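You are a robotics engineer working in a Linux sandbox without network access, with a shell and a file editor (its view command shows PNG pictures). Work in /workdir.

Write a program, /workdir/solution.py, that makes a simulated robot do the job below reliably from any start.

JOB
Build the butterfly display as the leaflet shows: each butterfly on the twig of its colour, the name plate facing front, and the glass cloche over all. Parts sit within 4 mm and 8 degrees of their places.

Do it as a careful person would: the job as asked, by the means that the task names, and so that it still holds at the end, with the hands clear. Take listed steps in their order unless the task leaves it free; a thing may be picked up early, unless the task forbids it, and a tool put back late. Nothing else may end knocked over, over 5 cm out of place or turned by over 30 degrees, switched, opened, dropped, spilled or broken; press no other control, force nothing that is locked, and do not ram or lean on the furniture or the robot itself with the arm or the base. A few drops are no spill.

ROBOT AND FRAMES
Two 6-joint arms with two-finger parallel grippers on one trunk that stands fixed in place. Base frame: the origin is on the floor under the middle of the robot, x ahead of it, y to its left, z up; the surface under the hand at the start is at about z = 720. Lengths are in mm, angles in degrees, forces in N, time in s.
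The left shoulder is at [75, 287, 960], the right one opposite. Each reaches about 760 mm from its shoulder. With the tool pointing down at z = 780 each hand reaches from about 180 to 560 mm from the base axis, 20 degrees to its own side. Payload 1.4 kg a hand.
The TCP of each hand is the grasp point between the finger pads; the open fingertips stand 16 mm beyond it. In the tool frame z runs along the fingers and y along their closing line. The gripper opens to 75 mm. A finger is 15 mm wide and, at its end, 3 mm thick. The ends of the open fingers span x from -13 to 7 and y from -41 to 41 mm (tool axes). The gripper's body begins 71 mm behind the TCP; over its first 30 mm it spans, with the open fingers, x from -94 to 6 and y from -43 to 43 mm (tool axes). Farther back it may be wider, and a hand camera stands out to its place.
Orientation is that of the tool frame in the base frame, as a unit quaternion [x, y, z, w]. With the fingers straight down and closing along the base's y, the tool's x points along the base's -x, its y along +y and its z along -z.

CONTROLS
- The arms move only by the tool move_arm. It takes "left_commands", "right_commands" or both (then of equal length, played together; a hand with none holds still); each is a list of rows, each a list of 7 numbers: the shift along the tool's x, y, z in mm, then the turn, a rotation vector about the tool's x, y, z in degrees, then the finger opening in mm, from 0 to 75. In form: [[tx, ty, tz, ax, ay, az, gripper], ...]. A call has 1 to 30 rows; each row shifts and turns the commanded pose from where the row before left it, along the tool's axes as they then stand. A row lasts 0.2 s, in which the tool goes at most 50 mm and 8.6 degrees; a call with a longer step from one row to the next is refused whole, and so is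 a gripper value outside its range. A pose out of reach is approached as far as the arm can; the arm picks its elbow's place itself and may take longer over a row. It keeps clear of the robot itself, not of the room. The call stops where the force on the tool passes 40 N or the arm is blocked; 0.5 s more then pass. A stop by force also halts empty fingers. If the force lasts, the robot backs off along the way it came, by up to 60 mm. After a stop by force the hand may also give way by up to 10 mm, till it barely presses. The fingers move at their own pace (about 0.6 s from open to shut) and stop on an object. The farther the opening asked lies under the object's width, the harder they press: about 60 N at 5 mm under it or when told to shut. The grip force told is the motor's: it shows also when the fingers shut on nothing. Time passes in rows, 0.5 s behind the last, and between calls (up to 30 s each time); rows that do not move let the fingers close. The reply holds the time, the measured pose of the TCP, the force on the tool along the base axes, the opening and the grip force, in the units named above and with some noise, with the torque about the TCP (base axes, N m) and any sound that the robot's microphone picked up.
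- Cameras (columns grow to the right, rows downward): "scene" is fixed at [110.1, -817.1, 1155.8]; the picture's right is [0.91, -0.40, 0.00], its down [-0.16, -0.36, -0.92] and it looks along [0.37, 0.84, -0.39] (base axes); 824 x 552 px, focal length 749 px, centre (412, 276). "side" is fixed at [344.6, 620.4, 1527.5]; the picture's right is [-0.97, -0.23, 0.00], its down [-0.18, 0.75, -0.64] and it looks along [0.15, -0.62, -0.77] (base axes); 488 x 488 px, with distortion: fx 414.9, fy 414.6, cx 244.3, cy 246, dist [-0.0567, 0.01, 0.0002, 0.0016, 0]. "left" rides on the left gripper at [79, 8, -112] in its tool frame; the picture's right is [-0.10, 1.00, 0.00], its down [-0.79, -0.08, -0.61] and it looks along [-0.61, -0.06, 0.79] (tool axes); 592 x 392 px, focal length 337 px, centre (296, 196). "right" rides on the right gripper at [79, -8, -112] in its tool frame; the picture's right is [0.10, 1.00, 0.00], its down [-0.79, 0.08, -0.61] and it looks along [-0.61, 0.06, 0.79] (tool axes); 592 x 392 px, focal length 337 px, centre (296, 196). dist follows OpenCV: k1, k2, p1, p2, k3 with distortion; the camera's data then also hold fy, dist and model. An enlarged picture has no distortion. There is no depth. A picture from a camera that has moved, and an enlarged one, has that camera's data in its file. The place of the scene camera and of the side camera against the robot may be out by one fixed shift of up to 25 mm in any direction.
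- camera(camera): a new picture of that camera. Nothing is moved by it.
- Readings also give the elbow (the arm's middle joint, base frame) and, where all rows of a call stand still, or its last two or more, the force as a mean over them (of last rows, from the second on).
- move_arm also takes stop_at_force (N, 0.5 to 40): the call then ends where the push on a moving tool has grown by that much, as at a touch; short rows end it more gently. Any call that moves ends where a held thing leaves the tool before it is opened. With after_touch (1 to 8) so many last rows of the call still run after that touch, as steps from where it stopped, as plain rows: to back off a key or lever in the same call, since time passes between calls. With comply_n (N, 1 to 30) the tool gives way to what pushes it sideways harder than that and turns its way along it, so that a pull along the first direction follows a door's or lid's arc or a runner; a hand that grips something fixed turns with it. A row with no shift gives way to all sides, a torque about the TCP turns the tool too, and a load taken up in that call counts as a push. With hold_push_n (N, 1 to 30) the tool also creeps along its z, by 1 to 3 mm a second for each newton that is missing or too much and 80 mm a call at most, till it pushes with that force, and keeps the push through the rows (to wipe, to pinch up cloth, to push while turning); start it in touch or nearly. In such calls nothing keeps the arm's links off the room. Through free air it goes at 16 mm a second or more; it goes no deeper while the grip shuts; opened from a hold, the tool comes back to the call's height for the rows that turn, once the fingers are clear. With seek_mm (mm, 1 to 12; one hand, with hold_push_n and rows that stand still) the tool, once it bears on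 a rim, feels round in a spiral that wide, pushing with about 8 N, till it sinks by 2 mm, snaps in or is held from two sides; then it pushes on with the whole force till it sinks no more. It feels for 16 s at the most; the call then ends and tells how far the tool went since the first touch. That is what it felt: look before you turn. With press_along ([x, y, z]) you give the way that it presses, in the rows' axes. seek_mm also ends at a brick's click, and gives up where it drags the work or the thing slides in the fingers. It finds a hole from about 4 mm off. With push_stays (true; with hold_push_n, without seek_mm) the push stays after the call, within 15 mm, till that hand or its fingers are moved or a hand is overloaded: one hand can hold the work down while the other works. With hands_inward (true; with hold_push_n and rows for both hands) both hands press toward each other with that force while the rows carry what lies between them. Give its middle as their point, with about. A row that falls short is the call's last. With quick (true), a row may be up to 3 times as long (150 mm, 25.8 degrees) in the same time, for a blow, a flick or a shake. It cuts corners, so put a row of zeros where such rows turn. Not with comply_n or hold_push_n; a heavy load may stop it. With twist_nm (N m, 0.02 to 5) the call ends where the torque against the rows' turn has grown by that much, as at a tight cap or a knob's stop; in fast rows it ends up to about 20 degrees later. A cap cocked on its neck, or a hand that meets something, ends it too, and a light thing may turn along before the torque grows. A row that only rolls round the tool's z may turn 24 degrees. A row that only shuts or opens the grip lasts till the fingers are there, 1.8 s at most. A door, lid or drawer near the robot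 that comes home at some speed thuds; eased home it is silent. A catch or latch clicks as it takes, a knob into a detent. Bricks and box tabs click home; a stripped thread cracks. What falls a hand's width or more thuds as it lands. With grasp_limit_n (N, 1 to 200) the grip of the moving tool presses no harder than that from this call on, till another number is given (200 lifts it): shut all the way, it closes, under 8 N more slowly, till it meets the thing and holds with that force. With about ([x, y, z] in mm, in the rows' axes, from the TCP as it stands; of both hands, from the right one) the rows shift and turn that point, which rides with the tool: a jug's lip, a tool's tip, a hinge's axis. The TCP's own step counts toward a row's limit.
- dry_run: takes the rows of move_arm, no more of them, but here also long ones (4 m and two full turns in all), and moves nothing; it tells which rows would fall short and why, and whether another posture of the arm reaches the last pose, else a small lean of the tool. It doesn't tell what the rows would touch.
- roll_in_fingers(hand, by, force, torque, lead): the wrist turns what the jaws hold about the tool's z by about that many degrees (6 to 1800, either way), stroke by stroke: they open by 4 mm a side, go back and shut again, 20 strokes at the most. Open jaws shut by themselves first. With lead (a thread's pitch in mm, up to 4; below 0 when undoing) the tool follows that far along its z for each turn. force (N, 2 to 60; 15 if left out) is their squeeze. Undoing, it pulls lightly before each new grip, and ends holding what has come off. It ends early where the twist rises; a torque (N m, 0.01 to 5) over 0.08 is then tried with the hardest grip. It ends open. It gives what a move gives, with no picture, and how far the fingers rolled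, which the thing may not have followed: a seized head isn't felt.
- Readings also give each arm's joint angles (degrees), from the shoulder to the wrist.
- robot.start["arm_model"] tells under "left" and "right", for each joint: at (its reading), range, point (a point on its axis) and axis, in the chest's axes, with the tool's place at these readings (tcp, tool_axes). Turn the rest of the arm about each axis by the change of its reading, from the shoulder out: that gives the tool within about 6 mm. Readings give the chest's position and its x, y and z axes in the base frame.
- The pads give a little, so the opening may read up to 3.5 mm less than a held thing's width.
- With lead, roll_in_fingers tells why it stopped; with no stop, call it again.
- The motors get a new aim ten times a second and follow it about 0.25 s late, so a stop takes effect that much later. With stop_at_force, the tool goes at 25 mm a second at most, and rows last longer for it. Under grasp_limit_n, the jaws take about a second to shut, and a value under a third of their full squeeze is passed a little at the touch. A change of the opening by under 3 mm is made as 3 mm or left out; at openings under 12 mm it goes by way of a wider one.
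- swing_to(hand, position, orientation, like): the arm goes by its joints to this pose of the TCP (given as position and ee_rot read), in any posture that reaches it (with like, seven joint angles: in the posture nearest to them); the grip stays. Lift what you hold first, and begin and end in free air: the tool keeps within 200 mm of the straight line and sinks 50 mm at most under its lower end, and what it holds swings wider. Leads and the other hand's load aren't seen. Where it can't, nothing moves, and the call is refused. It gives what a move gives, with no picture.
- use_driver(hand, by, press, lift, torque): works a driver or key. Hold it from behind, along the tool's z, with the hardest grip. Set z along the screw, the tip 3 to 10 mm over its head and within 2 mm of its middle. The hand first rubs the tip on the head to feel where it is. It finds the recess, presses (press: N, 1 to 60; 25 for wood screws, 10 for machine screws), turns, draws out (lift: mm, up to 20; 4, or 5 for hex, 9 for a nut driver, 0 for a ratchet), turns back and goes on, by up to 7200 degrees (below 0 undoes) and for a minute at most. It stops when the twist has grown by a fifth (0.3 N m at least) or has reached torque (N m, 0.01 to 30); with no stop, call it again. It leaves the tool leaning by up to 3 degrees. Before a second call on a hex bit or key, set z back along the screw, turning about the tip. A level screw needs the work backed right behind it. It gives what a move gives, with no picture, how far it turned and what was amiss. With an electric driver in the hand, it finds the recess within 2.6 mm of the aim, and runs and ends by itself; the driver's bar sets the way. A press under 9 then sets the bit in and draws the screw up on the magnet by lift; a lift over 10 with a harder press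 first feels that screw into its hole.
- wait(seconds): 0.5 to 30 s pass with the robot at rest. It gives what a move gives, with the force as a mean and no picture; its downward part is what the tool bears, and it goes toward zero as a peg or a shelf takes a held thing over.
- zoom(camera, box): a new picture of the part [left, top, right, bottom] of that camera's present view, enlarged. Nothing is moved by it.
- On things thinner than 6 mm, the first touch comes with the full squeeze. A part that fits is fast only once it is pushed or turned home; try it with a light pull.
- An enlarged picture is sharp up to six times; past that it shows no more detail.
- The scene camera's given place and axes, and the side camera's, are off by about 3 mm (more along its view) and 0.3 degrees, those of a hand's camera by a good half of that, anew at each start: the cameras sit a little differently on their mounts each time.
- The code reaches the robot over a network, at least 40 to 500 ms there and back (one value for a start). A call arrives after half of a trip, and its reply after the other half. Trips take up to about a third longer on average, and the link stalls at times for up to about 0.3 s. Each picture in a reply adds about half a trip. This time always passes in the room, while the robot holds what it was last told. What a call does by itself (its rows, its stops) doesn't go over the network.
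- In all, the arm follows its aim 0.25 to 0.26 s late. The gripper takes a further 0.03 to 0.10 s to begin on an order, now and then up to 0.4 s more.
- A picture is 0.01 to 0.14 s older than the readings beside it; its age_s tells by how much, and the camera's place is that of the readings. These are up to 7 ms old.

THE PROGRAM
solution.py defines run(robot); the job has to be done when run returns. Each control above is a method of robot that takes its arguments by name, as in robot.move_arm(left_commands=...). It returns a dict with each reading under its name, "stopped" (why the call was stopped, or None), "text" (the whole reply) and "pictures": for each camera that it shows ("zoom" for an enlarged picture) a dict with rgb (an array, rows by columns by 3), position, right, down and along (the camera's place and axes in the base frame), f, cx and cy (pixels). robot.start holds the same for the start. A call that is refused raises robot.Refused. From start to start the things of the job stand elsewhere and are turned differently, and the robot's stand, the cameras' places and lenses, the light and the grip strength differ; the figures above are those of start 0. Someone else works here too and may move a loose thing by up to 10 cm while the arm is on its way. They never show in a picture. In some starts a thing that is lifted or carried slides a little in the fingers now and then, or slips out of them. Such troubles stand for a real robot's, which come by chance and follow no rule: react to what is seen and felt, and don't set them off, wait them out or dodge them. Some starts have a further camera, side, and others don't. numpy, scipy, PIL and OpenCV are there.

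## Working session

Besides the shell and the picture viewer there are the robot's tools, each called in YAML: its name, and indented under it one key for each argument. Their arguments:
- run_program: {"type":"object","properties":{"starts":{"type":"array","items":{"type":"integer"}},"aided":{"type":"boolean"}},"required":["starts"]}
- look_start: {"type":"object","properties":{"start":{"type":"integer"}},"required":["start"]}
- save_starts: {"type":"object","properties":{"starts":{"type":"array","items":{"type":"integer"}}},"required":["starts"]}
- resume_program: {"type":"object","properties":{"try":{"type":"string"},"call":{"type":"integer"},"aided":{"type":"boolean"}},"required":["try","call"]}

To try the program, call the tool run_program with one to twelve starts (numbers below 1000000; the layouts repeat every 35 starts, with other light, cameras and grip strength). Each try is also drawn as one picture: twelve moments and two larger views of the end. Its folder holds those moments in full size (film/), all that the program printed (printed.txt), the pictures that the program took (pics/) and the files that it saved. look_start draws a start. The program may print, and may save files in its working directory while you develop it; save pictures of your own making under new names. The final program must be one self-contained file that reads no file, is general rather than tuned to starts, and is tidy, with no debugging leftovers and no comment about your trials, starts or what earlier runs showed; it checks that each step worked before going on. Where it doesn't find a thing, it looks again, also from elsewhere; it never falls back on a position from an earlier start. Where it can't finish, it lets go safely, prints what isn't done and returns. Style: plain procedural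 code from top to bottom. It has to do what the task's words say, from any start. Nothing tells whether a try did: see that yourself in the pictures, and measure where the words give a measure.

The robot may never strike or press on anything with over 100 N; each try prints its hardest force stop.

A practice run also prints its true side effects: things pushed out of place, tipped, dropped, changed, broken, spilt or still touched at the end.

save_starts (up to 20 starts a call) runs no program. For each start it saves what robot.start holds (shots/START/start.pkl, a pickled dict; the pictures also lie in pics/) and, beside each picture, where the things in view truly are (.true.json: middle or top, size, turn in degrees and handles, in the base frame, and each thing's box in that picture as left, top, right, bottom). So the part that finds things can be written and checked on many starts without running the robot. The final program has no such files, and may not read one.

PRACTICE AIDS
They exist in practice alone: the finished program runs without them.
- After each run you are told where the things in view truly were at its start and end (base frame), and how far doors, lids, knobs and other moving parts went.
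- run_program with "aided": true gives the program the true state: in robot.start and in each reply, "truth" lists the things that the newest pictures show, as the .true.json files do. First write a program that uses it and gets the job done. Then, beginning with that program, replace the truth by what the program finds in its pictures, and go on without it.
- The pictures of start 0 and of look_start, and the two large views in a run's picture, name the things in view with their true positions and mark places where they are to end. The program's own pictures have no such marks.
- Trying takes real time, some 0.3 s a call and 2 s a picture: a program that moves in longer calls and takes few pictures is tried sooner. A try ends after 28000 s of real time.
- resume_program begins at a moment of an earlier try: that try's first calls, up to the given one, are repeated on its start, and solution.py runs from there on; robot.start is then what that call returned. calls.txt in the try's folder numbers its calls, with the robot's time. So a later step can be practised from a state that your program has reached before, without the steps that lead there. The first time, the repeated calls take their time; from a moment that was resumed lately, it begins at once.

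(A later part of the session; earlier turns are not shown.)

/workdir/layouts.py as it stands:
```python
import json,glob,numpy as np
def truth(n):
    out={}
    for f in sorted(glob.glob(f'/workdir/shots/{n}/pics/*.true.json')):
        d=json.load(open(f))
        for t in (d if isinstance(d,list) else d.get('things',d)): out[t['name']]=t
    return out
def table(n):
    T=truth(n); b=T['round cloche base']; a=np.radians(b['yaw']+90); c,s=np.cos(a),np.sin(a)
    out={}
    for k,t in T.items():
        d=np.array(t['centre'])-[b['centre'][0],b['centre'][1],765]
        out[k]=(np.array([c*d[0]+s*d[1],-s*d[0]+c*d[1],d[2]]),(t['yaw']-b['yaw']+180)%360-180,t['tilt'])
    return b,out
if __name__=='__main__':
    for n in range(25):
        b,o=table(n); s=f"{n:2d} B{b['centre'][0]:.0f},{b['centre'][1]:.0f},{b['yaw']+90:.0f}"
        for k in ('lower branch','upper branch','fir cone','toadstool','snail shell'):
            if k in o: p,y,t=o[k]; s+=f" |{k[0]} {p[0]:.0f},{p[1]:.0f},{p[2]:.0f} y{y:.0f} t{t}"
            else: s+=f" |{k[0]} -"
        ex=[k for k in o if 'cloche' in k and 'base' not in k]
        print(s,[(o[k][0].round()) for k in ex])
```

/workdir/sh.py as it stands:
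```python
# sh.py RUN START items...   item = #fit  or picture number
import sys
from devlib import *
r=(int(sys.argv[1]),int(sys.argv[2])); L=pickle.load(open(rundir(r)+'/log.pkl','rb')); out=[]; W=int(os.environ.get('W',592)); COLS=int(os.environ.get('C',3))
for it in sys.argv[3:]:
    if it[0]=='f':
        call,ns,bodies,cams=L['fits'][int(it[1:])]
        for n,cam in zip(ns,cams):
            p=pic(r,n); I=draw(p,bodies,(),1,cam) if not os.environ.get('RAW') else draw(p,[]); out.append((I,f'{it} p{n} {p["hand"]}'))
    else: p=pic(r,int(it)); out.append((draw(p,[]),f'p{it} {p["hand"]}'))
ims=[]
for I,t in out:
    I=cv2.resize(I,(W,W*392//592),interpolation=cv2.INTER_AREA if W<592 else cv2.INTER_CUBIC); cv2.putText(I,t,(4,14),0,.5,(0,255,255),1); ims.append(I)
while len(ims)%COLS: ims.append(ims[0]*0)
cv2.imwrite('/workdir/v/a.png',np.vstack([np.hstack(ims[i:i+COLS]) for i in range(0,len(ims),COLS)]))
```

```bash
cd /workdir && cat src/h_handling.py src/z_main.py
```

```text
# ---------------------------------------------------------------- handling

HOVER, EMPTY, GENTLE_GRIP, FULL_GRIP, CLOCHE_MASS = 12.0, 0.4, 40, 200, 0.54
HELD_DOUBTS = {"cloche": (3, 3, 3, 1.5, 1.5, 0.1), "name plate": (1, 2, 2, 4, 0.2, 0.5),
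               **dict.fromkeys(BUTTERFLIES, (2, 2, 2, 4, 4, 0.2))}
CLOCHE_STAGES = (185, 150, 104, 60, 24)


def check_hold(cell, arm):
    """Notices when the fingers have lost their part, or when it has slid down and they have it by a thinner place."""
    name = arm["holds"]
    if name and arm["width"] < EMPTY:
        cell["hints"][name] = place = tool_of(arm)[:2, 3]
        if name == "cloche":
            seat = seat_of(cell, name)[:3, 3]
            cell["poses"][name] = shift(seat if norm(place - seat[:2]) < 30 else np.r_[place, TRAY])
        arm.update(holds=None, load=0.0)
        raise Trouble("it is not in the fingers")
    if name and arm["width"] < arm["gripped"] - 5:
        slid = shift(0, 0, -30 if name in BUTTERFLIES else -10) @ held_pose(arm)
        arm.update(held=inv(tool_of(arm)) @ slid, gripped=arm["width"])


def back_off(cell, arm):
    """Opens the fingers a little and draws the hand back along them; at the end of its reach it leans for that."""
    set_fingers(cell, arm, min(max(arm["width"], arm["gripped"]) + SPARE_OPENING - 2, OPEN))
    tool = tool_of(arm)
    for back, speed in ((14, 0.15), (BACK_OFF, 0.4)):
        pose = tool @ shift(0, 0, -back)
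        for _ in range(5):
            if np.isnan(motor_joints(arm, pose)).any():
                pose = moved(pose, np.array([0, 0, 0, 0, -2.0, 0]), pose[:3, 3])
        nudge(cell, arm, pose, speed=speed)


def lift(cell, arm, height):
    """Raises the held part straight up, slowly at first."""
    start, done = arm["joints"], 0
    while done < height:
        done = min(done + (40 if done else 16), height)
        drive(cell, arm, arm["aim"] + raised(arm, start, done) - arm["joints"], 0.3 if done > 16 else 0.15)
        check_hold(cell, arm)


def glance(cell, arm, name, pose):
    """A part's pose as one picture by the hand before it shows it; a rough outline does not tell its distance."""
    (point, radius), doubt = focus_of(name, pose, 8), (2.5, 0.1) if name == "cloche" else (2, 0.5)
    picture = photograph(cell, arm, point, radius)
    if len(outline(picture, name, pose, standing_pieces(cell, [name]))[0]) < 20:
        return pose
    seen, rating = match(cell, [picture], name, pose, doubt)
    if rating < 0.45:
        for step in ring(4.5, 0, sides=8) @ picture["pose"][:3, :3].T:
            other, other_rating = match(cell, [picture], name, shift(step) @ pose, doubt)
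            if other_rating - 0.1 > rating:
                seen, rating = other, other_rating - 0.1
    if rating < 0.3:
        raise Trouble("it is no longer where it was")
    view = unit(point - picture["pose"][:3, 3]) * (name in ("snail", "fir cone"))
    return shift(view * (view @ (point - middle_of(name, seen)))) @ seen


def take(cell, name, move):
    """Grips a part as planned, unless the last looks on the way show it seated."""
    arm, pose = cell["arms"][move["hand"]], cell["poses"][name]
    grip = move["aim"] @ move["tool"]
    arm.update(opening=min(move["width"] + SPARE_OPENING, OPEN), gripped=move["width"])
    travel(cell, arm, motor_joints(arm, pose @ grip @ shift(0, 0, -BACK_OFF)))
    for back in (BACK_OFF, 20):
        settle(cell, arm, pose @ grip @ shift(0, 0, -back), 2.5)
        pose = glance(cell, arm, name, pose)
    cell["poses"][name] = pose
    if is_seated(cell, name):
        return nudge(cell, arm, pose @ grip @ shift(0, 0, -BACK_OFF))
    settle(cell, arm, pose @ grip @ shift(0, 0, -7), 1.5, 2)
    settle(cell, arm, pose @ grip, 1.0)
    set_fingers(cell, arm, 0.0, grasp_limit_n=FULL_GRIP if name == "cloche" else GENTLE_GRIP)
    if not max(move["width"] - 4.5, EMPTY) < arm["width"] < move["width"] + 4:
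        back_off(cell, arm)
        raise Trouble("the fingers did not shut on it")
    if name in BUTTERFLIES:
        set_fingers(cell, arm, 0.0, grasp_limit_n=FULL_GRIP)
    held = inv(move["tool"]) if name == "name plate" else inv(tool_of(arm)) @ pose @ move["aim"]
    arm.update(holds=name, held=held, drift=np.zeros(3), watched=np.zeros(3), gripped=arm["width"],
               load=CLOCHE_MASS * (name == "cloche"))
    cell["poses"].pop(name)


def watch(cell, arm, points, distances):
    """Brings the other hand's camera to a new side from which it sees these points.

    It looks along the fingers' closing line if it can, as their own camera looks across that.
    """
    watcher, middle = other_arm(cell, arm), points.mean(axis=0)
    joints, eyes = viewpoints(watcher, middle, distances, (0, 12, 24, 34, 44, 54))
    blockers = standing_pieces(cell) + arm_pieces(arm, arm["joints"], arm["width"])
    blockers += placed_pieces(arm["holds"], held_pose(arm))
    blind, views = np.mean([hidden(point, eyes, blockers) for point in points], axis=0), unit(eyes - middle)
    if arm["holds"] == "cloche":
        slant = 60 * (unit(views[:, :2]) @ unit(arm["watched"][:2])) ** 2 + 60 * np.abs(views[:, 2] - 0.6)
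    else:
        slant = 9 / (0.15 + (views @ tool_of(arm)[:3, 1]) ** 2) + 10 * views[:, 2]
        slant += 15 * (views @ arm["watched"] > 0.96)
    costs = (70 * blind + slant + norm(eyes - middle) / 25 + np.abs(joints - watcher["joints"]).max(axis=1) / 15
             + RANDOM.uniform(0, 3, len(eyes)))
    if not go_to_best(cell, watcher, joints, costs, 35) and arm["holds"] == "cloche":
        raise Trouble("the other hand finds no place to watch from")
    arm["watched"] = unit((tool_of(watcher) @ watcher["camera"])[:3, 3] - middle)


def watch_rim(cell, arm):
    watch(cell, arm, apply(held_pose(arm), ring(82, 0, sides=12)) * (1, 1, 0.7), (340, 400, 460))


def pictures_of(cell, arm, seat):
    """Pictures of the held part and its seat: by its own hand's camera, then by the other's."""
    name, pose, watcher = arm["holds"], held_pose(arm), other_arm(cell, arm)
    if name != "cloche":
        point = (middle_of(name, pose) + seat[:3, 3]) / 2
        return [photograph(cell, each, point, SHAPES[name]["radius"] + 25) for each in (arm, watcher)]
    point, radius = (pose[:3, 3] + seat[:3, 3]) / 2, 90 + 0.35 * (pose[2, 3] - seat[2, 3])
    pictures = [photograph(cell, arm, *focus_of(name, pose, 8)), photograph(cell, watcher, point, radius)]
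    watch_rim(cell, arm)
    return pictures + [photograph(cell, watcher, point, radius)]


def shares_found(fit):
    """For each picture of a fit, the share of the outline that was found; little outline counts as mostly found."""
    return (fit["found"] + 7) / (fit["sought"] + 10)


def fit_held(cell, pictures, name, start):
    """Fits a held part near a pose; the farther off a fit lies, the better its outline has to match.

    Outline that a fit puts out of sight counts as not found.
    """
    doubt, small = np.array(HELD_DOUBTS.get(name, (2, 2, 2, 4, 4, 4))), name != "cloche"
    blockers, top = standing_pieces(cell), apply(start, 1.4 * SHAPES[name]["middle"])
    expected = [0.8 * len(outline(picture, name, start, blockers)[0]) for picture in pictures]

    def merit(fit):
        change, share = inv(start) @ fit["pose"], fit["found"].sum() / (fit["sought"].sum() + 10)
        return share + shares_found(fit).mean() - 0.04 * np.sqrt(norm(change[:3, 3]) + tilt_of(change))

    def best_from(poses, widening):
        poses = [*poses, search(pictures, name, [start], widening * doubt, blockers)[0]]
        fits = [fit_edges(pictures, name, pose, doubt, blockers, slack=TIGHT) for pose in poses]
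        return max((dict(fit, sought=np.maximum(fit["sought"], expected)) for fit in fits), key=merit)

    tipped = moved(start, np.r_[np.diag(doubt)[3:5], -np.diag(doubt)[3:5]], top)
    along_view = shift(np.outer((-8, -4, 4, 8), unit(top - pictures[0]["pose"][:3, 3]))) @ start
    best = best_from([start, *tipped, *along_view] if small else [start], 1)
    for widening in (2, 3, 4):
        if shares_found(best).min() < (0.6 if small else 0.4):
            fit = best_from(shift(np.outer((-5, 5), (widening - 1) * UP)) @ start if small else [], widening)
            best = fit if merit(fit) > merit(best) + 0.1 else best
    return best


def observe(cell, arm, host, place):
    """The held part's pose against its host as the cameras see it, and how far the arm's readings are out."""
    name, read = arm["holds"], held_pose(arm)
    taken = pictures_of(cell, arm, cell["poses"][host] @ place)
    taken[0]["pose"] = shift(arm["drift"]) @ taken[0]["pose"]
    pictures = registered(cell, taken, host, placed_pieces(name, read))
    if not pictures and host != "tray":
        raise HostMissing("the %s is not seen where it was" % host)
    if host in STANDS and pictures[0]["adrift"]:
        raise Trouble("its own hand's camera does not make out the %s" % host)
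    pictures = pictures or taken
    change = apply(pictures[0]["pose"] @ inv(taken[0]["pose"]), read[:3, 3]) - read[:3, 3]
    for picture in pictures[1:]:
        picture["other_arm"] = [(piece, shift(arm["drift"] + change) @ pose) for piece, pose in picture["other_arm"]]
    fit = fit_held(cell, pictures, name, shift(change) @ read)
    if fit["support"] < 0.33 or (name != "cloche" and shares_found(fit).min() < 0.35):
        raise Trouble("it does not sit in the fingers as expected")
    return fit["pose"], arm["drift"] + change


def measure(cell, arm, host, place):
    """Notes how the part is seen to sit in the fingers; gives the change in mm and degrees."""
    before = held_pose(arm)
    pose, arm["drift"] = observe(cell, arm, host, place)
    arm["held"] = inv(tool_of(arm)) @ pose
    change = inv(before) @ pose
    return norm(change[:3, 3]), tilt_of(change)


def over(cell, arm, host, place, height):
    """The tool's pose that has the held part at a height over a place on a host."""
    return shift(0, 0, height) @ cell["poses"][host] @ place @ inv(arm["held"])


def line_up(cell, arm, host, place, entry):
    """Brings the held part just over a place on a host, as both cameras see it."""
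    if not try_travel(cell, arm, motor_joints(arm, over(cell, arm, host, place, entry + HOVER + 8))):
        travel(cell, arm, motor_joints(arm, over(cell, arm, host, place, entry + HOVER)))
    check_hold(cell, arm)
    settle(cell, arm, over(cell, arm, host, place, entry + HOVER), 2.5, 2)
    rings = [ring(radius, entry + height, sides=5)
             for radius, height in ((5, 1), (5, HOVER / 2), (5, HOVER), (5, HOVER + 5), (8, HOVER + entry + 2))]
    watch(cell, arm, apply(cell["poses"][host] @ place, np.concatenate(rings)), (230, 280, 340, 420, 520))
    held, levels = arm["held"], []
    for index in range(5):
        distance, angle = measure(cell, arm, host, place)
        levels.append((cell["poses"][host] @ place)[2, 3])
        if levels[-1] < levels[0] - 2:
            arm["held"] = held
            raise Trouble("it presses on the %s" % host)
        stages = np.array([over(cell, arm, host, place, height) for height in (0, entry + 4.5)])
        if angle > 10 or joint_room(rough_joints(arm, stages)).min() < 0:
            raise Trouble("it has turned in the fingers")
        if index and distance < 1 and angle < 1.5:
            break
        settle(cell, arm, over(cell, arm, host, place, entry + 4.5), 1.2, 4)


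def line_up_cloche(cell, arm, place):
    """Lowers the cloche over the display by stages, each after looks at its rim from two sides."""
    offset = held_pose(arm)[:3, 3] - (cell["poses"]["base"] @ place)[:3, 3]
    height = offset[2] if norm(offset[:2]) < 20 else CLOCHE_STAGES[0]
    if norm(offset[:2]) >= 20:
        travel(cell, arm, motor_joints(arm, over(cell, arm, "base", place, height + 3)))
    watch_rim(cell, arm)
    for stage in [height] + [stage for stage in CLOCHE_STAGES if stage < height - 5]:
        for step in np.linspace(height, stage, int((height - stage) / 16) + 2)[1:]:
            settle(cell, arm, over(cell, arm, "base", place, step), 1.5, 3)
        for _ in range(4):
            if measure(cell, arm, "base", place)[0] < 2:
                break
            settle(cell, arm, over(cell, arm, "base", place, stage), 1.2, 4)
        height = stage


def sink(cell, arm, host, place, entry):
    """Lowers the held part into its seat, and sees at two depths that it is going in.

    Once it is in a branch, it takes that to the middle of its play.
    """
    def offset():
        return (inv(goal) @ held_pose(arm))[:3, 3]

    def aim(height, share):
        approach(cell, arm, goal @ shift(0, 0, height) @ inv(arm["held"]), share)
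        check_hold(cell, arm)

    def is_seen_down_to(height):
        pose = observe(cell, arm, host, place)[0]
        seen = (inv(cell["poses"][host] @ place) @ pose)[:3, 3]
        return norm(seen[:2]) < 5 and seen[2] < height

    goal = cell["poses"][host] @ place
    for _ in range(2):
        for index in range(10):
            if norm(offset()[:2]) < 0.45 + 0.07 * index and entry - 0.5 < offset()[2] < entry + 3.5:
                break
            aim(entry + 2, 0.75)
        hovering = arm["aim"]
        for share in (1.0, 0.7):
            if offset()[2] > entry - 4.5 and norm(offset()[:2]) < 3:
                aim(entry - 6, share)
        if offset()[2] < entry - 2:
            break
        drive(cell, arm, hovering, 0.15)
    if offset()[2] < entry - 2 and is_seen_down_to(entry - 2.8):
        middle = (true_seat(cell, host) if host in STANDS else cell["poses"][host]) @ place
        goal = frame(between(goal, middle, 0.6)[:3, :3], middle[:3, 3])
        for share in (1.0, 0.8, 0.8):
            if offset()[2] > 1.5 or (norm(offset()[:2]) > 1.5 and host in STANDS):
                aim(0.3, share)
        for index in range(3):
            if not is_seen_down_to(3.2):
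                break
            if host not in STANDS or abs(yaws_of(cell, host)[1]) < 1.8 or index == 2:
                return
            way = (middle - true_seat(cell, host) @ spin(2, yaws_of(cell, host)[1]) @ place)[:2, 3]
            goal[:2, 3] = held_pose(arm)[:2, 3] + way
            aim(0.3, 1.0)
    drive(cell, arm, hovering, 0.15)
    raise Trouble("it does not go in")


def let_go(cell, arm, pose):
    """Eases the held part's weight off the arm and releases it; it then has this pose."""
    if arm["load"]:
        arm["load"] = 0.0
        for _ in range(2):
            drive(cell, arm, arm["joints"], 0.1)
    cell["poses"][arm["holds"]] = pose
    arm["holds"] = None
    back_off(cell, arm)


def lay(cell, arm, pose):
    """Lays the held part on the tray at this pose, if there is a way there."""
    tool = pose @ inv(arm["held"])
    if not try_travel(cell, arm, motor_joints(arm, shift(0, 0, 25) @ tool)):
        return False
    settle(cell, arm, shift(0, 0, 10) @ tool, 2, 2)
    settle(cell, arm, tool, 1.5, 2)
    let_go(cell, arm, held_pose(arm))
    return True


def put(cell, arm, move):
    """Takes the held part to the end of a planned move and lets go of it there."""
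    name = arm["holds"]
    host, entry = SEATS[name][0] if move["final"] else "tray", SEATS[name][2]
    place = inv(cell["poses"][host]) @ move["end"]
    if not move["final"] and height_over_floor(name, move["end"]) < 1:
        if not lay(cell, arm, move["end"]):
            raise Trouble("there is no clear way to where it can be gripped anew")
        return
    if name == "cloche":
        line_up_cloche(cell, arm, place)
    else:
        line_up(cell, arm, host, place, entry)
    sink(cell, arm, host, place, entry)
    let_go(cell, arm, cell["poses"][host] @ place)


def set_down(cell, arm):
    """Lays the held part on a free place of the tray as it is held, and lets go."""
    name, cloud = arm["holds"], obstacles(cell, arm)
    for spot in free_spots(cloud, 0):
        for yaw, pitch in itertools.product((0, 40, -40), (0, 20, 35)):
            tool = shift(spot) @ pointing(yaw, pitch)
            tool = shift(0, 0, max(-height_over_floor(name, tool @ arm["held"]), TRAY + 22)) @ tool
            if joint_room(rough_joints(arm, tool)) > 3 and gap_at(arm, tool, arm["width"], cloud) > 3:
                if lay(cell, arm, tool @ arm["held"]):
                    return
    raise Trouble("there is no place to set it down")


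def is_seated(cell, name):
    """Whether a part is in its seat; a butterfly that has been tried often, or has passed before, may be turned more."""
    error = inv(seat_of(cell, name)) @ cell["poses"][name]
    tilt, yaw, offset = tilt_of(error), np.abs(yaws_of(cell, name)).max(), apply(error, PIVOT) - PIVOT
    if name == "cloche":
        return norm(offset[:2]) < 5 and offset[2] < 3.2 and tilt < 2
    leeway = np.interp(cell["tries"][name], (1, 6, 9), (5, 6.3, 180)) + 0.8 * (name in cell["done"])
    straight = name in ROUND or yaw < (leeway if name in BUTTERFLIES else 20)
    return norm(offset[:2]) < 4 and offset[2] < 3 and tilt < 10 and straight


def seen_seated(cell, pictures, name):
    """Whether these pictures show a part in its seat."""
    pictures = registered(cell, pictures, SEATS[name][0]) or pictures
    doubt = (2.5, 0.1) if name == "cloche" else (1.5, 3)
    pose, rating = match(cell, pictures, name, cell["poses"][name], doubt, (0.5, 0.08))
    if rating > 0.4:
        cell["poses"][name] = pose
    return rating > 0.4 and is_seated(cell, name)


def recover(cell, arm, move, trouble, attempt):
    """Lifts a part that did not go in; if its host is missing, makes way and looks for the base."""
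    name, missing = arm["holds"], isinstance(trouble, HostMissing)
    if norm(held_pose(arm)[:2, 3] - move["end"][:2, 3]) < 25:
        height = CLOCHE_LIFT if name == "cloche" and (missing or attempt > 3) else 30
        lift(cell, arm, move["end"][2, 3] + height - held_pose(arm)[2, 3])
    if missing:
        if name != "cloche":
            try_travel(cell, arm, REST)
        seek_base(cell)


def deliver(cell, arm, move):
    """Puts the held part down, by new plans if need be; gives the move that did it, or None if it was laid aside."""
    name = arm["holds"]
    for attempt in range(7):
        try:
            put(cell, arm, move)
            return move
        except Trouble as trouble:
            check_hold(cell, arm)
            if not arm["holds"]:
                raise
            print("%s: %s; trying again" % (name, trouble))
            recover(cell, arm, move, trouble, attempt)
        move = plan(cell, name, regrip=attempt > 3)
        if not move:
            break
    return set_down(cell, arm)


def install(cell, name):
    """Moves a part once, into its seat or toward it; tells whether it is then seen seated."""
    locate(cell, name)
    if is_seated(cell, name):
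        return True
    if name != "cloche":
        mind_cloche(cell, cell["poses"][name][:3, 3])
    move = plan(cell, name)
    if not move:
        raise Trouble("no grip reaches both the part and its seat")
    arm = cell["arms"][move["hand"]]
    take(cell, name, move)
    if not arm["holds"]:
        return True
    lift(cell, arm, CLOCHE_LIFT if name == "cloche" else LIFT)
    move = deliver(cell, arm, move)
    if not move or not move["final"]:
        return False
    lookers = [arm] if name == "cloche" else cell["arms"].values()
    return seen_seated(cell, [photograph(cell, each, *focus_of(name, move["end"], 25)) for each in lookers], name)


# --------------------------------------------------------------------- job

STEPS = (("fir cone", "snail", "toadstool", "name plate"),
         ("lower branch",),
         ("blue butterfly", "white butterfly", "green butterfly", "orange butterfly"),
         ("upper branch",),
         ("pink butterfly", "yellow butterfly", "purple butterfly", "teal butterfly", "red butterfly"),
         ("cloche",))
TRIES = 12


def prepare(cell):
    """Finds the base, learns each arm's errors from it and looks where the parts are."""
    for arm in cell["arms"].values():
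        follow(cell, arm, [arm["joints"], REST])
    for _ in range(3):
        find_base(cell)
        if all(calibrate(cell, cell["arms"][hand]) for hand in HANDS[::-1]):
            return take_stock(cell)
    raise Trouble("the hand cameras do not see the base well")


def review(cell):
    """Looks over the display from both sides; small parts that are not seen seated are no longer done."""
    pictures, middle = [], apply(cell["poses"]["base"], (0, 0, 55))
    for arm in cell["arms"].values():
        pictures += look_at(cell, arm, middle, 110, 2, (280, 340, 400))
    follow_base(cell, pictures)
    cell["done"] = [name for name in cell["done"] if name in STANDS or seen_seated(cell, pictures, name)]


def complete(cell, names):
    """Works on these parts until all are seated; a stubborn one waits while the others go in."""
    tries = cell["tries"]
    while any(name not in cell["done"] for name in names):
        name = min((name for name in names if name not in cell["done"]), key=lambda name: tries[name] // 4)
        if tries[name] >= TRIES:
            raise Trouble("the %s would not go into its place" % name)
        tries[name] += 1
        try:
            if install(cell, name):
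                cell["done"].append(name)
                if name in STANDS:
                    seat = seat_of(cell, name)
                    cell["poses"][name] = seat @ spin(2, turn_of(inv(seat) @ cell["poses"][name])[2])
        except Trouble as trouble:
            print("%s: %s" % (name, trouble))
            if holder_of(cell, name):
                raise


def run(robot):
    cell = dict(robot=robot, poses={}, hints={}, done=[], tries=dict.fromkeys(SEATS, 0),
                arms={hand: new_arm(robot.start, hand) for hand in HANDS})
    due = []
    try:
        prepare(cell)
        for step in STEPS:
            due += step
            complete(cell, due)
            if len(step) > 1:
                review(cell)
                complete(cell, due[::-1])
    except (Trouble, robot.Refused) as trouble:
        print("Stopped: %s." % trouble)
    for arm in cell["arms"].values():
        try:
            if arm["holds"]:
                set_down(cell, arm)
            stand_back(cell, arm)
        except (Trouble, robot.Refused) as trouble:
            print("The %s hand is not clear: %s." % (arm["hand"], trouble))
    missing = [name for step in STEPS for name in step
               if name not in cell["done"] or (name not in ROUND and abs(yaws_of(cell, name)[0]) > 8)]
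    print("Not done: %s." % ", ".join(missing) if missing else "The display is complete.")
```

```bash
cd /workdir && cat src/d_motion.py src/e_looking.py; cat gold2.py; cat devlib.py
```

```text
# ------------------------------------------------------------------ motion

REST = np.array([0.0, -8.0, 78.0, 70.0, 0.0, 0.0])
# about how many mm the hand goes for each degree of a joint
LEVERS = (8, 7, 6, 4, 3, 2)
OPEN, ARMS_APART, BLOCKED = 75.0, 30.0, 12.0


def reading_of(reply, hand):
    return frame(Rotation.from_quat(reply[hand + "_ee_rot"]).as_matrix(), reply[hand + "_position"])


def camera_of(shot):
    return frame(np.array([shot["right"], shot["down"], shot["along"]]).T, shot["position"])


def new_arm(start, hand):
    reading, shot = reading_of(start, hand), start["pictures"][hand]
    lens = inv(reading) @ camera_of(shot)
    return dict(hand=hand, command=reading, joints=joints_for(hand, reading), play=0.0,
                offsets=np.zeros(6), lead=np.zeros(2), mount=shift(0, 0, -MOSS_HEIGHT), lens=lens, camera=lens,
                f=shot["f"], centre=np.array([shot["cx"], shot["cy"]]), balance=np.ones(3),
                size=np.array(shot["rgb"].shape[1::-1]), opening=OPEN, width=start[hand + "_width"],
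                holds=None, held=None, drift=np.zeros(3), gripped=0.0, load=0.0,
                friction=np.zeros(6), aim=joints_for(hand, reading), watched=np.zeros(3))


def other_arm(cell, arm):
    return cell["arms"][OTHER[arm["hand"]]]


def holder_of(cell, name):
    return next((arm for arm in cell["arms"].values() if arm["holds"] == name), None)


def tool_of(arm):
    return true_tool(arm, arm["joints"])


def held_pose(arm):
    return tool_of(arm) @ arm["held"]


def command_for(arm, joints):
    """The pose to command so that the motors come to these angles against friction and load."""
    return links(arm["hand"], joints + arm["friction"] - give(arm, joints))[-1]


def set_aim(arm, joints):
    """Notes the angles that the motors are sent to, and to which side friction then holds them back."""
    friction = arm["friction"] + FRICTION_RATE * (joints - arm["aim"])
    arm.update(aim=joints, friction=np.clip(friction, -FRICTION_LAG, FRICTION_LAG))


def forget_lag(arm, share):
    """Takes a share of the arm's lag for an error in the record of what it was told."""
    arm["aim"] = arm["aim"] + share * (arm["joints"] - arm["aim"])
    arm["command"] = command_for(arm, arm["aim"])


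def send(cell, arm, poses, speed=1.0, **options):
    """Commands a run of poses in the robot's frame; tells whether the call was stopped."""
    rows = []
    for pose in poses:
        step = inv(arm["command"]) @ pose
        count = int(max(norm(step[:3, 3]) / 48, norm(turn_of(step)) / 8.3) / speed) + 1
        for index in range(count):
            row = inv(between(np.eye(4), step, index / count)) @ between(np.eye(4), step, (index + 1) / count)
            rows.append([*map(float, row[:3, 3]), *map(float, turn_of(row)), float(arm["opening"])])
        arm["command"] = pose
    fell_short = False
    for first in range(0, len(rows), 30):
        reply = cell["robot"].move_arm(**{arm["hand"] + "_commands": rows[first:first + 30]}, **options)
        for hand, each in cell["arms"].items():
            joints = joints_for(hand, reading_of(reply, hand))
            play = np.clip(each["play"] + each["joints"][0] - joints[0], -FIRST_JOINT_PLAY, FIRST_JOINT_PLAY)
            each.update(joints=joints, play=play, width=reply[hand + "_width"])
        fell_short = fell_short or "out of reach" in reply["text"]
        if reply["stopped"]:
            break
    lag = inv(command_for(arm, arm["joints"])) @ arm["command"]
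    if reply["stopped"]:
        arm.update(command=reading_of(reply, arm["hand"]), aim=arm["joints"], friction=np.zeros(6))
    elif fell_short and (norm(lag[:3, 3]) > 10 or norm(turn_of(lag)) > 2):
        forget_lag(arm, 1.0)
    return bool(reply["stopped"])


def set_fingers(cell, arm, opening, **options):
    arm["opening"] = opening
    send(cell, arm, [arm["command"]] * 2, **options)


def drive(cell, arm, joints, speed):
    """Sends the motors straight to these angles, or as near as they can go, and lets the arm come to rest."""
    if np.isnan(joints).any():
        raise Trouble("a pose is out of the %s arm's reach" % arm["hand"])
    set_aim(arm, np.clip(joints, JOINT_LOW, JOINT_HIGH))
    send(cell, arm, [command_for(arm, arm["aim"])] * 3, speed)


def lag_of(arm):
    """How far the tool stays behind its aim; a load hides that."""
    return norm((true_tool(arm, arm["aim"]) - tool_of(arm))[:3, 3]) * (not arm["load"])


def nudge(cell, arm, pose, share=1.0, speed=0.3):
    """Moves straight by a share of the way from where the tool is to a pose."""
    drive(cell, arm, arm["aim"] + share * (motor_joints(arm, pose) - arm["joints"]), speed)


def miss_of(arm, pose):
    """The way that the tool, or the foot of a part that it holds, has to go to a pose, and the angle."""
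    tool, foot = tool_of(arm), arm["held"][:3, 3] if arm["holds"] else np.zeros(3)
    return apply(pose, foot) - apply(tool, foot), norm(turn_of(inv(tool) @ pose))


def approach(cell, arm, pose, share=1.0, speed=0.17):
    """Nudges the tool toward a pose; a turn too small for the wrist to make is left out."""
    way, angle = miss_of(arm, pose)
    nudge(cell, arm, pose if angle > 0.8 else shift(way) @ tool_of(arm), share, speed)


def settle(cell, arm, pose, within=0.8, tries=5):
    """Nudges the tool until the readings put it at a pose; it goes back if something holds it up."""
    start = arm["aim"]
    for index in range(tries):
        way, angle = miss_of(arm, pose)
        if norm(way) < within and angle < within + 0.5:
            break
        approach(cell, arm, pose, 1.0 if index == 0 else 0.8)
        if lag_of(arm) > BLOCKED:
            drive(cell, arm, start, 0.3)
            raise Trouble("the %s hand met something" % arm["hand"])


def sheet(corner, across, up, spacing=14):
    """Points over a parallelogram."""
    u, v = (np.linspace(0, 1, int(norm(np.array(side)) / spacing) + 2) for side in (across, up))
    return (np.array(corner) + u[:, None, None] * np.array(across) + v[:, None] * np.array(up)).reshape(-1, 3)


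BODY = np.concatenate([sheet((160, -485, 825), (0, 970, 0), (0, 0, 70)),
                       sheet((100, -485, 895), (0, 970, 0), (60, 0, 0))]
                      + [ring(radius, height, at, 16) for height in (930, 960, 990, 1020)
                         for radius, at in ((70, (0, 0)), (45, SHOULDER["left"]), (45, SHOULDER["right"]))])
LEAFLET, LEAFLET_FOOT = sheet((0, -200, TABLE), (0, 800, 0), (120, 0, 280), 20), 172.0


def obstacles(cell, arm, without=(), other_at=None, shove=0):
    """A cloud of points on all that this arm must not touch.

    The leaflet stands behind the tray and all parts. The other arm counts as standing at the
    joint angles other_at, if they are given. Loose parts may be pushed aside by shove mm.
    """
    things = {name: apply(pose, SHAPES[name]["cloud"]) for name, pose in cell["poses"].items()}
    foot = max([LEAFLET_FOOT] + [min(points[:, 0].max(), 250) for points in things.values()])
    groups = [(apply(arm["mount"], BODY), 12), (LEAFLET + (foot, 0, 0), 8 * (foot == LEAFLET_FOOT))]
    margins = {"cloche": 4, **{name: -shove for name in KEY_COLOURS if name not in cell["done"]}}
    groups += [(points, margins.get(name, 0)) for name, points in things.items() if name not in without]
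    if "cloche" not in things and not holder_of(cell, "cloche"):
        groups.append((sheet((-60, 180, 178), (230, 0, 0), (0, 340, 0)), 4))
    if other_at is not None:
        groups += [(apply(pose, piece["skin"][:, :3]), ARMS_APART)
                   for piece, pose in carried_pieces(other_arm(cell, arm), other_at)]
    cloud = np.concatenate([np.c_[points, np.full(len(points), margin)] for points, margin in groups])
    return cloud[np.argsort(-cloud[:, 2])].T.copy()


def carried_pieces(arm, joints):
    pieces = arm_pieces(arm, joints, max(arm["width"], arm["opening"]))
    if arm["holds"]:
        pieces.append((SHAPES[arm["holds"]]["hull"], true_tool(arm, joints) @ arm["held"]))
    return pieces


def floor_under(points):
    on_tray = (np.abs(points[..., 0] + 16) < 152) & (np.abs(points[..., 1] - 3) < 439)
    return np.where(on_tray, TRAY - 0.5, TABLE)


def clearance(pieces, cloud, enough, floor=True):
    """The least gap between (piece, pose) pairs and a cloud or the floor, up to enough."""
    least = enough
    for piece, pose in pieces:
        corners = apply(pose, piece["corners"])
        low, high = corners.min(axis=0) - enough - ARMS_APART, corners.max(axis=0) + enough + ARMS_APART
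        if floor:
            least = min(least, (corners[:, 2] - floor_under(corners)).min())
        near = cloud[:, np.searchsorted(-cloud[2], -high[2]):np.searchsorted(-cloud[2], -low[2])]
        near = near[:, (near[0] > low[0]) & (near[0] < high[0]) & (near[1] > low[1]) & (near[1] < high[1])]
        if near.size:
            local = (near[:3].T - pose[:3, 3]) @ pose[:3, :3]
            least = min(least, -(depth_in(piece, local) + near[3]).max())
    return least


def leg(start, end, spacing):
    """Joint angles from start to end, so that no part of the hand moves farther between two."""
    return np.linspace(start, end, int(np.abs(end - start) @ LEVERS / spacing) + 2)


def raised(arm, joints, height):
    """Joint angles that have the tool straight above where these have it, or else as high by the shoulder."""
    straight = motor_joints(arm, shift(0, 0, height) @ true_tool(arm, joints))
    return straight if joint_room(straight) > -2 else joints + height * np.array([0, -0.13, 0, 0.04, 0, 0])


def route(arm, goal, cloud):
    """Corners of a clear way in joint angles, or None.

    Ways grow from both ends, first upward and then at random, until two of them can be joined.
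    """
    ends = [arm["joints"], goal]
    gaps = [clearance(carried_pieces(arm, joints), cloud, 14) - 1 for joints in ends]

    def is_clear(begin, end):
        for joints in RANDOM.permutation(leg(begin, end, 14)):
            ramps = [gap + 0.02 * (np.abs(joints - near) @ LEVERS) for gap, near in zip(gaps, ends)]
            if clearance(carried_pieces(arm, joints), cloud, 14) < min(13, *ramps):
                return False
        return True

    if is_clear(*ends):
        return ends
    ways = [[[joints]] for joints in ends]
    for index, side in itertools.product(range(1, 120), (1, 0)):
        way = ways[side][RANDOM.integers(len(ways[side])) if index > 5 else 0]
        detour = way[-1] + RANDOM.uniform() * ((REST - way[-1]) / 2 + 18 * RANDOM.normal(size=6))
        corner = np.clip(detour if index > 5 else raised(arm, way[-1], 42 * index), JOINT_LOW + 1, JOINT_HIGH - 1)
        if is_clear(way[-1], corner):
            ways[side].append(way + [corner])
            for other in ways[1 - side][:6] + ways[1 - side][6:][-3:]:
                if is_clear(corner, other[-1]):
                    return (way + [corner] + other[::-1])[::1 - 2 * side]
    return None


def stand_back(cell, arm):
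    """Takes an empty hand to its resting place, if there is a way."""
    if not arm["holds"] and np.abs(arm["joints"] - REST).max() > 5:
        corners = route(arm, REST, obstacles(cell, arm, other_at=other_arm(cell, arm)["joints"]))
        if corners is not None:
            follow(cell, arm, corners)


def try_travel(cell, arm, goal):
    """Takes the arm to these joint angles, if there is a way; the other arm makes room."""
    if joint_room(goal) < -2:
        return False
    other = other_arm(cell, arm)
    cloud = obstacles(cell, arm, other_at=other["joints"])
    crowded = clearance(carried_pieces(arm, goal), cloud[:, cloud[3] == ARMS_APART], 30, False) < 30
    corners = None if crowded and not other["holds"] else route(arm, goal, cloud)
    if corners is None and not other["holds"]:
        stand_back(cell, other)
        corners = route(arm, goal, obstacles(cell, arm, other_at=other["joints"]))
    if corners is not None:
        follow(cell, arm, corners)
    return corners is not None


def travel(cell, arm, goal):
    if not try_travel(cell, arm, goal):
        raise Trouble("there is no clear way for the %s arm" % arm["hand"])


def follow(cell, arm, corners):
    """Goes through the corners of a way; a lag that is left at its end is taken out of the command."""
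    poses, speed = [], 0.5 if arm["load"] else 0.95
    for begin, end in zip(corners, corners[1:]):
        fine = links(arm["hand"], np.linspace(begin, end, 40))[-1]
        steps = inv(fine[:-1]) @ fine[1:]
        rows = np.cumsum(np.r_[0, np.maximum(norm(steps[:, :3, 3]) / 48, norm(turn_of(steps)) / 8.3)]) / speed
        count = int(rows[-1] * 1.03) + 1
        marks = np.r_[0.4, np.arange(1, count + 1) - 0.4, count, count] / count
        shares = np.interp(np.sort(marks) * rows[-1], rows, np.linspace(0, 1, 40))
        set_aim(arm, end)
        poses += list(command_for(arm, begin + shares[:, None] * (end - begin)))
    if send(cell, arm, poses[:-1]):
        raise Trouble("the %s arm was stopped on its way" % arm["hand"])
    if lag_of(arm) > 1.5 * BLOCKED:
        drive(cell, arm, leg(arm["joints"], corners[-2], 60)[1], 0.3)
        forget_lag(arm, lag_of(arm) > BLOCKED)
        raise Trouble("the %s arm met something" % arm["hand"])
    if lag_of(arm) > 0.5 * BLOCKED:
        forget_lag(arm, 0.5)


# ----------------------------------------------------------------- looking

def photograph(cell, arm, point, radius):
    """A picture by this hand's camera, enlarged to a ball round a point."""
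    local = apply(inv(tool_of(arm) @ arm["camera"]), point)
    half = np.clip(radius * arm["f"] / max(local[2], 1) / arm["size"][1], 1 / 12, 0.5) * arm["size"]
    middle = np.clip(arm["centre"] + arm["f"] * local[:2] / max(local[2], 1), half, arm["size"] - half)
    reply = cell["robot"].zoom(camera=arm["hand"], box=[*map(float, middle - half), *map(float, middle + half)])
    shot = reply["pictures"]["zoom"]
    joints = joints_for(arm["hand"], camera_of(shot) @ inv(arm["lens"]))
    fingers = [(piece, inv(arm["camera"]) @ place) for piece, place in hand_pieces(arm["width"])[:8]]
    other = other_arm(cell, arm)
    picture = picture_from(shot, true_tool(arm, joints) @ arm["camera"], point, arm["balance"], fingers,
                           arm_pieces(other, other["joints"], other["width"]))
    return dict(picture, joints=joints, play=arm["play"])


def standing_pieces(cell, without=()):
    """The pieces of all things at rest that can hide something."""
    return [piece for name, pose in cell["poses"].items() if name not in without
            for piece in placed_pieces(name, pose)]


def viewpoints(arm, point, distances, pitches):
    """Reachable joint angles that show a point beyond the fingertips, with the camera's places."""
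    yaw, pitch, distance = (grid.ravel() for grid in
                            np.meshgrid(np.arange(-120, 121, 12.0), pitches, distances))
    tools = pointing(yaw, pitch)
    cameras = tools @ arm["camera"]
    eyes = point - distance[:, None] * (cameras[:, :3, :3] @ unit(np.array([0, -0.3, 1])))
    tools[:, :3, 3] = eyes - cameras[:, :3, 3]
    joints = rough_joints(arm, tools)
    reachable = joint_room(joints) > 4
    return joints[reachable], eyes[reachable]


def go_to_best(cell, arm, joints, costs, gap=25):
    """Travels to the cheapest of these postures that is clear; tells whether there was one.

    The hand rather keeps well away from the glass, which may have been moved.
    """
    other = other_arm(cell, arm)
    if "cloche" in cell["poses"]:
        tools = inv(cell["poses"]["cloche"]) @ true_tool(arm, joints)
        corners = HAND_CORNERS @ np.swapaxes(tools[:, :3, :3], 1, 2) + tools[:, None, :3, 3]
        inside_by = np.minimum(190 - norm(corners[..., :2]), 225 - corners[..., 2]).max(axis=1)
        costs = costs + np.interp(inside_by, (0, 10, 100), (0, 10, 30))
    cloud = obstacles(cell, arm, other_at=other["joints"] if other["holds"] else REST)
    clear = (goal for goal in joints[np.argsort(costs)] if clearance(carried_pieces(arm, goal), cloud, gap) >= gap)
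    return any(try_travel(cell, arm, goal) for goal in itertools.islice(clear, 8))


def look_at(cell, arm, point, radius, count, distances, side=np.zeros(3)):
    """Pictures of a ball round a point, from directions that differ well and lie toward a side."""
    pictures, other = [], other_arm(cell, arm)
    if norm(tool_of(other)[:2, 3] - point[:2]) < 300:
        stand_back(cell, other)
    joints, eyes = viewpoints(arm, point, distances, (-8, 4, 14, 24, 34))
    blind = hidden(point, eyes, [(piece, pose) for piece, pose in standing_pieces(cell)
                                 if depth_in(piece, apply(inv(pose), [point]))[0] < -3])
    for _ in range(count):
        costs = (np.abs(joints - arm["joints"]).max(axis=1) / 8 + norm(eyes - point) / 12 + 25 * blind
                 - 70 * np.minimum(unit(eyes - point) @ side, 0.6))
        for picture in pictures:
            apart = np.degrees(np.arccos(np.clip(unit(eyes - point) @ unit(picture["pose"][:3, 3] - point), -1, 1)))
            costs += np.maximum(40 - apart, 0) ** 2 / 20
        if not go_to_best(cell, arm, joints, costs):
            raise Trouble("the %s hand finds no place to look from" % arm["hand"])
        pictures.append(photograph(cell, arm, point, radius))
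    return pictures


def blobs(picture, colour, least):
    """Rays to the patches of a colour, largest first, with their areas in square radians."""
    mask = (colour_map(picture, colour, 1) > 127).astype(np.uint8)
    _, _, stats, middles = cv2.connectedComponentsWithStats(mask)
    areas = stats[1:, cv2.CC_STAT_AREA] / picture["f"] ** 2
    order = [index for index in np.argsort(-areas) if areas[index] > least]
    return rays(picture, middles[1:][order]), areas[order]


def sight_base(picture, guess, doubt):
    """The base's pose in one picture, with the weights of its six values; None if unsure."""
    for _ in range(3):
        pose = search([picture], "base", [guess], doubt, [])[0]
        turns = fit_edges([picture], "base", pose, (20, 10), reaches=(5, 4, 3, 2))["pose"] @ spin(2, np.arange(0, 360, 1.5))
        pose = turns[colour_scores([picture], [SPOTS["base"]], turns, 2).argmax()]
        fit = fit_edges([picture], "base", pose, (20, 10), reaches=(4, 3, 2.5, 1.5, 1, 0.7), slack=(0.4, 0.04))
        if fit["support"] > 0.72:
            return fit["pose"], np.linalg.cholesky(inv(inv(fit["information"])[:6, :6])).T
    return None


def find_base(cell):
    """Looks over the table for the moss and makes the base's frame the table frame."""
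    for point, hand in itertools.product(((490, -50, 0), (430, 100, 0), (520, -200, 0)), HANDS[::-1]):
        arm, point = cell["arms"][hand], np.array(point, float)
        joints, eyes = viewpoints(arm, point, (360, 390), (4, 16))
        travel(cell, arm, joints[np.abs(joints - REST).max(axis=1).argmin()])
        picture = photograph(cell, arm, point, 190)
        eye = picture["pose"][:3, 3]
        for ray in blobs(picture, "moss", 0.01)[0][:3]:
            middle = eye - ray * eye[2] / ray[2]
            sighting = sight_base(photograph(cell, arm, middle, 100), shift(middle), (12, 2))
            if sighting:
                base = shift(sighting[0][:2, 3].tolist() + [0]) @ spin(2, heading(sighting[0][:, 0]))
                for each in cell["arms"].values():
                    each["mount"] = inv(base) @ each["mount"]
                cell["poses"].update(base=np.eye(4), tray=np.eye(4))
                return
        travel(cell, arm, REST)
    raise Trouble("the base was not found")


def fit_arm(arm, start, sightings, pictures):
    """Fits an arm's mounting, joint offsets, camera and lead to sightings of the base and of its fingertips."""
    shoulder, middle, tips = shift(SHOULDER[arm["hand"]]), SHAPES["base"]["middle"], SHAPES["fingertips"]["middle"]
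    joints, play, seen, weights = map(np.array, zip(*sightings))
    views = [dict(picture, pose=arm["lens"], fingers=[], other_arm=[]) for picture in pictures]
    fingers = fit_edges(views, "fingertips", np.eye(4), (4, 0.01), reaches=FAR + (0.6, 0.6), slack=(0.05, 0.01))
    tips_seen = apply(inv(arm["lens"]) @ fingers["pose"], tips)
    tip_weights = (fingers["support"] > 0.4) / np.array([0.3, 0.3, 0.7])
    doubts = np.r_[np.repeat([25, 2, 1.5, 2.5, 1.5, 0.2], 3), 4, 4]

    def tuned(values):
        return dict(mount=start @ shoulder @ twist(values[:6]) @ inv(shoulder), offsets=values[6:12],
                    camera=arm["lens"] @ twist(values[12:18]), lead=values[18:] + values[9:11] * (4.2, -1.5))

    def residuals(values):
        trial = dict(arm, play=play, **tuned(values))
        bases = true_tool(trial, joints) @ trial["camera"] @ seen
        errors = np.c_[bases[:, :3, :3] @ middle + bases[:, :3, 3] - middle, turn_of(bases)]
        return np.r_[(weights @ errors[..., None]).ravel(), values / doubts,
                     (apply(inv(trial["camera"]), tips) - tips_seen) * tip_weights]

    arm.update(tuned(least_squares(residuals, np.zeros(20), 7, 2.5)))


def calibrate(cell, arm):
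    """Learns an arm's errors and its camera's colour cast from pictures of the base in ten postures.

    Tells whether the base stayed in sight.
    """
    start, sightings, pictures, greens, misses = arm["mount"], [], [], [], 0
    while len(sightings) < 10:
        if misses > 3 or len(pictures) > 20:
            return False
        early = len(sightings) < 2
        joints, eyes = viewpoints(arm, np.zeros(3), (330, 400) if early else (250, 320, 400), (-8, 4, 16, 28, 38))
        tips = true_tool(arm, joints)[:, 2, 3]
        costs = np.abs(joints - arm["joints"]).max(axis=1) / 8 + 1000 * (tips < (150 if early else 100))
        if pictures:
            costs -= np.min([norm((joints - each["joints"]) * (2, 1, 1, 1, 1, 0.5)) for each in pictures], axis=0)
        any(go_to_best(cell, arm, joints, costs, gap) for gap in ((50, 35, 25) if early else (25,)))
        picture = photograph(cell, arm, np.zeros(3), 130 if early else 95)
        sighting = sight_base(picture, np.eye(4), (15, 2) if len(sightings) < 3 else (5, 1))
        pictures.append(picture)
        misses = 0 if sighting else misses + 1
        if sighting:
            sightings.append((picture["joints"], picture["play"], inv(picture["pose"]) @ sighting[0], sighting[1]))
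            fit_arm(arm, start, sightings, pictures)
            moss = project(picture, apply(sighting[0], ring(55, 0)))
            greens.append(np.exp(np.median(sample(picture["log"], moss[None])[0], axis=0)) - DIMMEST)
    arm["balance"] = arm["balance"] * MOSS_RGB / np.median(greens, axis=0)
    stand_back(cell, arm)
    return True
import re
from devlib import *
import devlib
res=[]
for f in sorted(glob.glob('runs/*/log.txt')):
    run=f.split('/')[1]
    if int(run[:3])<32 or not os.path.exists(f[:-3]+'pkl'): continue
    r=(int(run[:3]),int(run[9:]))
    L=pickle.load(open(rundir(r)+'/log.pkl','rb')); out=[]
    for l in open(f):
        p=re.search(r'match #(\d+) \[(.*?)\] name plate .* r([\d.]+) s([\d.]+)',l)
        if not p or float(p.group(4))<0.55: continue
        call,ns,bodies,cams=L['fits'][int(p.group(1))]; pose=bodies[0]['pose']
        P=[dict(pic(r,n),pose=c) for n,c in zip(ns,cams)]; m=meta(r,ns[-1])
        q,x=match(dict(poses=m['poses']),P,'name plate',pose,(2,0.5) if len(P)==1 else (1.5,3))
        out.append('%s>%.2f(%.1f)'%(p.group(3),x,norm(q[:3,3]-pose[:3,3])))
    f=sorted(glob.glob(rundir(r)+'/cp*.pkl'))[0]; last=int(f[-8:-4]); cell=pickle.load(open(f,'rb'))
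    P=[pic(r,n) for n in [n for n in numbers(r) if n<=last][-14:]]
    g=guesses(cell,P,'name plate')
    print(r,' '.join(out),'| stock',[round(float(x),2) for _,x in g],middle_of('name plate',g[0][0]).round(),flush=True)
# development helpers on top of the production modules
import glob,pickle,time,sys,os
sys.path.insert(0,'/workdir')
for f in sorted(glob.glob('/workdir/src/*.py')): exec(compile(open(f).read(),f,'exec'))
from mont import mont
np.set_printoptions(precision=2,suppress=True,linewidth=170)
def draw(picture,bodies,blockers=(),scale=1,cam=None,crop=None):
    p=dict(picture); p['pose']=picture['pose'] if cam is None else cam
    I=np.clip(np.maximum(np.exp(p['log'])-.04,0)[:,:,::-1]**.75*255,0,255).astype('u1'); I=cv2.resize(I,None,fx=scale,fy=scale,interpolation=cv2.INTER_CUBIC)
    for b in bodies:
        oth=[x for o in bodies if o is not b for x in placed_pieces(o['name'],o['pose'])]
        X=outline(p,b['name'],b['pose'],oth+list(blockers))[0]
        for u in (project(p,apply(b['pose'],X))+.5)*scale-.5: cv2.circle(I,tuple((u*4).astype(int)),4,(255,255,0),-1,cv2.LINE_AA,2)
    return I
def old(run):
    import meas
    out={}
    for n,p in meas.loadc(run).items():
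        if p['cam'] not in HANDS: continue
        w=p['last'][p['cam']+'_width']
        out[n]=lambda p=p,w=w:picture_from(dict(p,rgb=meas.img(p)),p['T'],np.ones(3),[(a,p['tool'][p['cam']]@b) for a,b in hand_pieces(w)[:8]])
    return out
def show(pose): return np.r_[pose[:3,3],turn_of(pose)]
_ALL=[*FINGERS[-1],*FINGERS[1],*PALM,*ARM_PIECES.values()]
def rundir(r): return glob.glob(f'/workdir/runs/{r:03d}_*')[0] if isinstance(r,int) else f'/workdir/runs/{r[0]:03d}_start{r[1]}'
def numbers(r): return sorted(int(f[-8:-4]) for f in glob.glob(rundir(r)+'/p[0-9]*.pkl'))
def meta(r,n):
    m=pickle.load(open(f'{rundir(r)}/p{n:04d}.pkl','rb'))
    for a in m['arms'].values(): a.setdefault('lead',np.zeros(2))
    return m
def pic(r,n,balance=None):
    m=meta(r,n); rgb=cv2.imread(f'{rundir(r)}/p{n:04d}.png')[:,:,::-1]
    p=picture_from(dict(m['shot'],rgb=rgb),m['pose'],m['point'],m['arms'][m['hand']]['balance'] if balance is None else balance,[(_ALL[i],inv(m['pose'])@b) for i,b in m['blockers'][:8]],[(_ALL[i],b) for i,b in m['blockers'][8:]]); p.update(n=n,hand=m['hand']); return p
def true_base(s):
    import json
    b=[x for x in json.load(open(glob.glob(f'/workdir/shots/{s}/pics/*scene.true.json')[0]))['things'] if 'base' in x['name']][0]
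    return shift(*b['centre'][:2],765)@spin(2,b['yaw']+90)
```

```bash
cd /workdir && export OMP_NUM_THREADS=1 && W=600 C=3 python3 sh.py 36 151 f304 f306 f365 && grep -E "match #(304|306|319|365|367|373|405) " runs/036_start151/log.txt | cut -c1-200; cat rates.py; cat stock.py
```

```text
[950 1636s] match #304 [949, 950] yellow butterfly [-24.7  29.7  75.8  -3.6   2.6   1.1] d[-0.4 -1.7  1.6 -2.2  3.3  0.8] r0.26 s0.64 (0.2s)
[955 1645s] match #306 [953, 955] yellow butterfly [-21.6  31.4  75.1  -1.7  -1.6  -2.2] d[ 2.7  0.   0.9 -0.3 -1.  -2.5] r0.47 s0.66 (0.2s)
[994 1708s] match #319 [993, 994] purple butterfly [ 3.1  0.1 95.  -0.6  0.3 -0.2] d[-0.4 -0.2  0.1 -1.5 -0.3 -0.4] r0.41 s0.60 (0.2s)
[1077 1848s] match #365 [1070, 1072, 1075, 1077] yellow butterfly [-23.5  29.   75.   -3.2  -0.5  -2.5] d[-2.6 -1.3  0.2 -0.9  1.3  0.1] r0.22 s0.56 (0.3s)
[1077 1848s] match #367 [1070, 1072, 1075, 1077] purple butterfly [ 3.2 -0.3 94.5 -3.   0.1  0.2] d[ 0.1  0.1 -0.5 -1.3  0.6  0.6] r0.38 s0.49 (0.3s)
[1081 1861s] match #373 [1079, 1081] purple butterfly [ 4.1 -1.3 94.4 -3.6 -1.1  0.2] d[ 1.  -0.8 -0.6 -1.9 -0.7  0.5] r0.43 s0.61 (0.2s)
[1359 2479s] match #405 [1357, 1359] yellow butterfly [-22.6  29.9  74.8  -1.8  -1.6   2.6] d[-1.7 -0.4  0.   0.3  0.2  5.2] r0.26 s0.66 (0.2s)
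import glob,re,sys,collections
import numpy as np
first=int(sys.argv[1])
d=collections.defaultdict(list)
for f in sorted(glob.glob('runs/*/log.txt')):
    run=f.split('/')[1]
    if int(run[:3])<first: continue
    L=open(f).read().split('\n')
    for i,l in enumerate(L):
        m=re.search(r'is_seated (.*?) (True|False) \[(.*?)\]',l)
        if not m: continue
        name=m.group(1); e=np.array(m.group(3).split(),float)
        if np.abs(e[:3]).max()>15: continue
        p=re.search(r'match #(\d+) \[(.*?)\] %s .* r([\d.]+) s([\d.]+)'%name,L[i-1])
        if p: d[name].append((float(p.group(3)),float(p.group(4)),m.group(2),run,p.group(1),len(p.group(2).split(',')),e))
for n,v in d.items():
    v.sort(key=lambda x:x[0])
    r=np.array([x[0] for x in v])
    print(n,len(v),np.percentile(r,[0,2,10,50]).round(2),[(x[0],x[1],x[3][:3]+'/'+x[3][9:],x[4]) for x in v[:4]])
    for x in v:
        if x[2]=='False': print('      F',x)
# replays the survey of a run: how far each scattered part's best guess lies from the truth
exec(open('/workdir/devlib.py').read())
import layouts
for a in sys.argv[1:]:
    r=tuple(map(int,a.split('/'))); f=sorted(glob.glob(rundir(r)+'/cp*.pkl'))[0]; last=int(f[-8:-4]); cell=pickle.load(open(f,'rb'))
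    P=[pic(r,n) for n in [n for n in numbers(r) if n<=last][-14:]]; T=layouts.table(r[1]%35)[1]; out=[]; t0=time.time()
    for name in (*STANDS,*RINGS): cell['poses'].pop(name,None)
    bf={n:cell['poses'].pop(n) for n in BUTTERFLIES+['name plate'] if n in cell['poses']}
    for name in (*STANDS,'toadstool','snail','fir cone'):
        if name=='toadstool': cell['poses'].update(bf)
        g=guesses(cell,P,name); p,y,t=T[name+' shell'*(name=='snail')]
        if g and g[0][1]>LIKELY: cell['poses'][name]=g[0][0]
        wrong=[x for q,x in g if norm(middle_of(name,q)-p)>25]
        out.append('%s %s'%(name[:4],'r%.2f d%.0f dt%.0f w%.2f'%(g[0][1],norm(middle_of(name,g[0][0])-p),tilt_of(g[0][0])-t,max(wrong+[0])) if g else 'NONE'))
    print(a,' | '.join(out),'%.0fs'%(time.time()-t0),flush=True)
```

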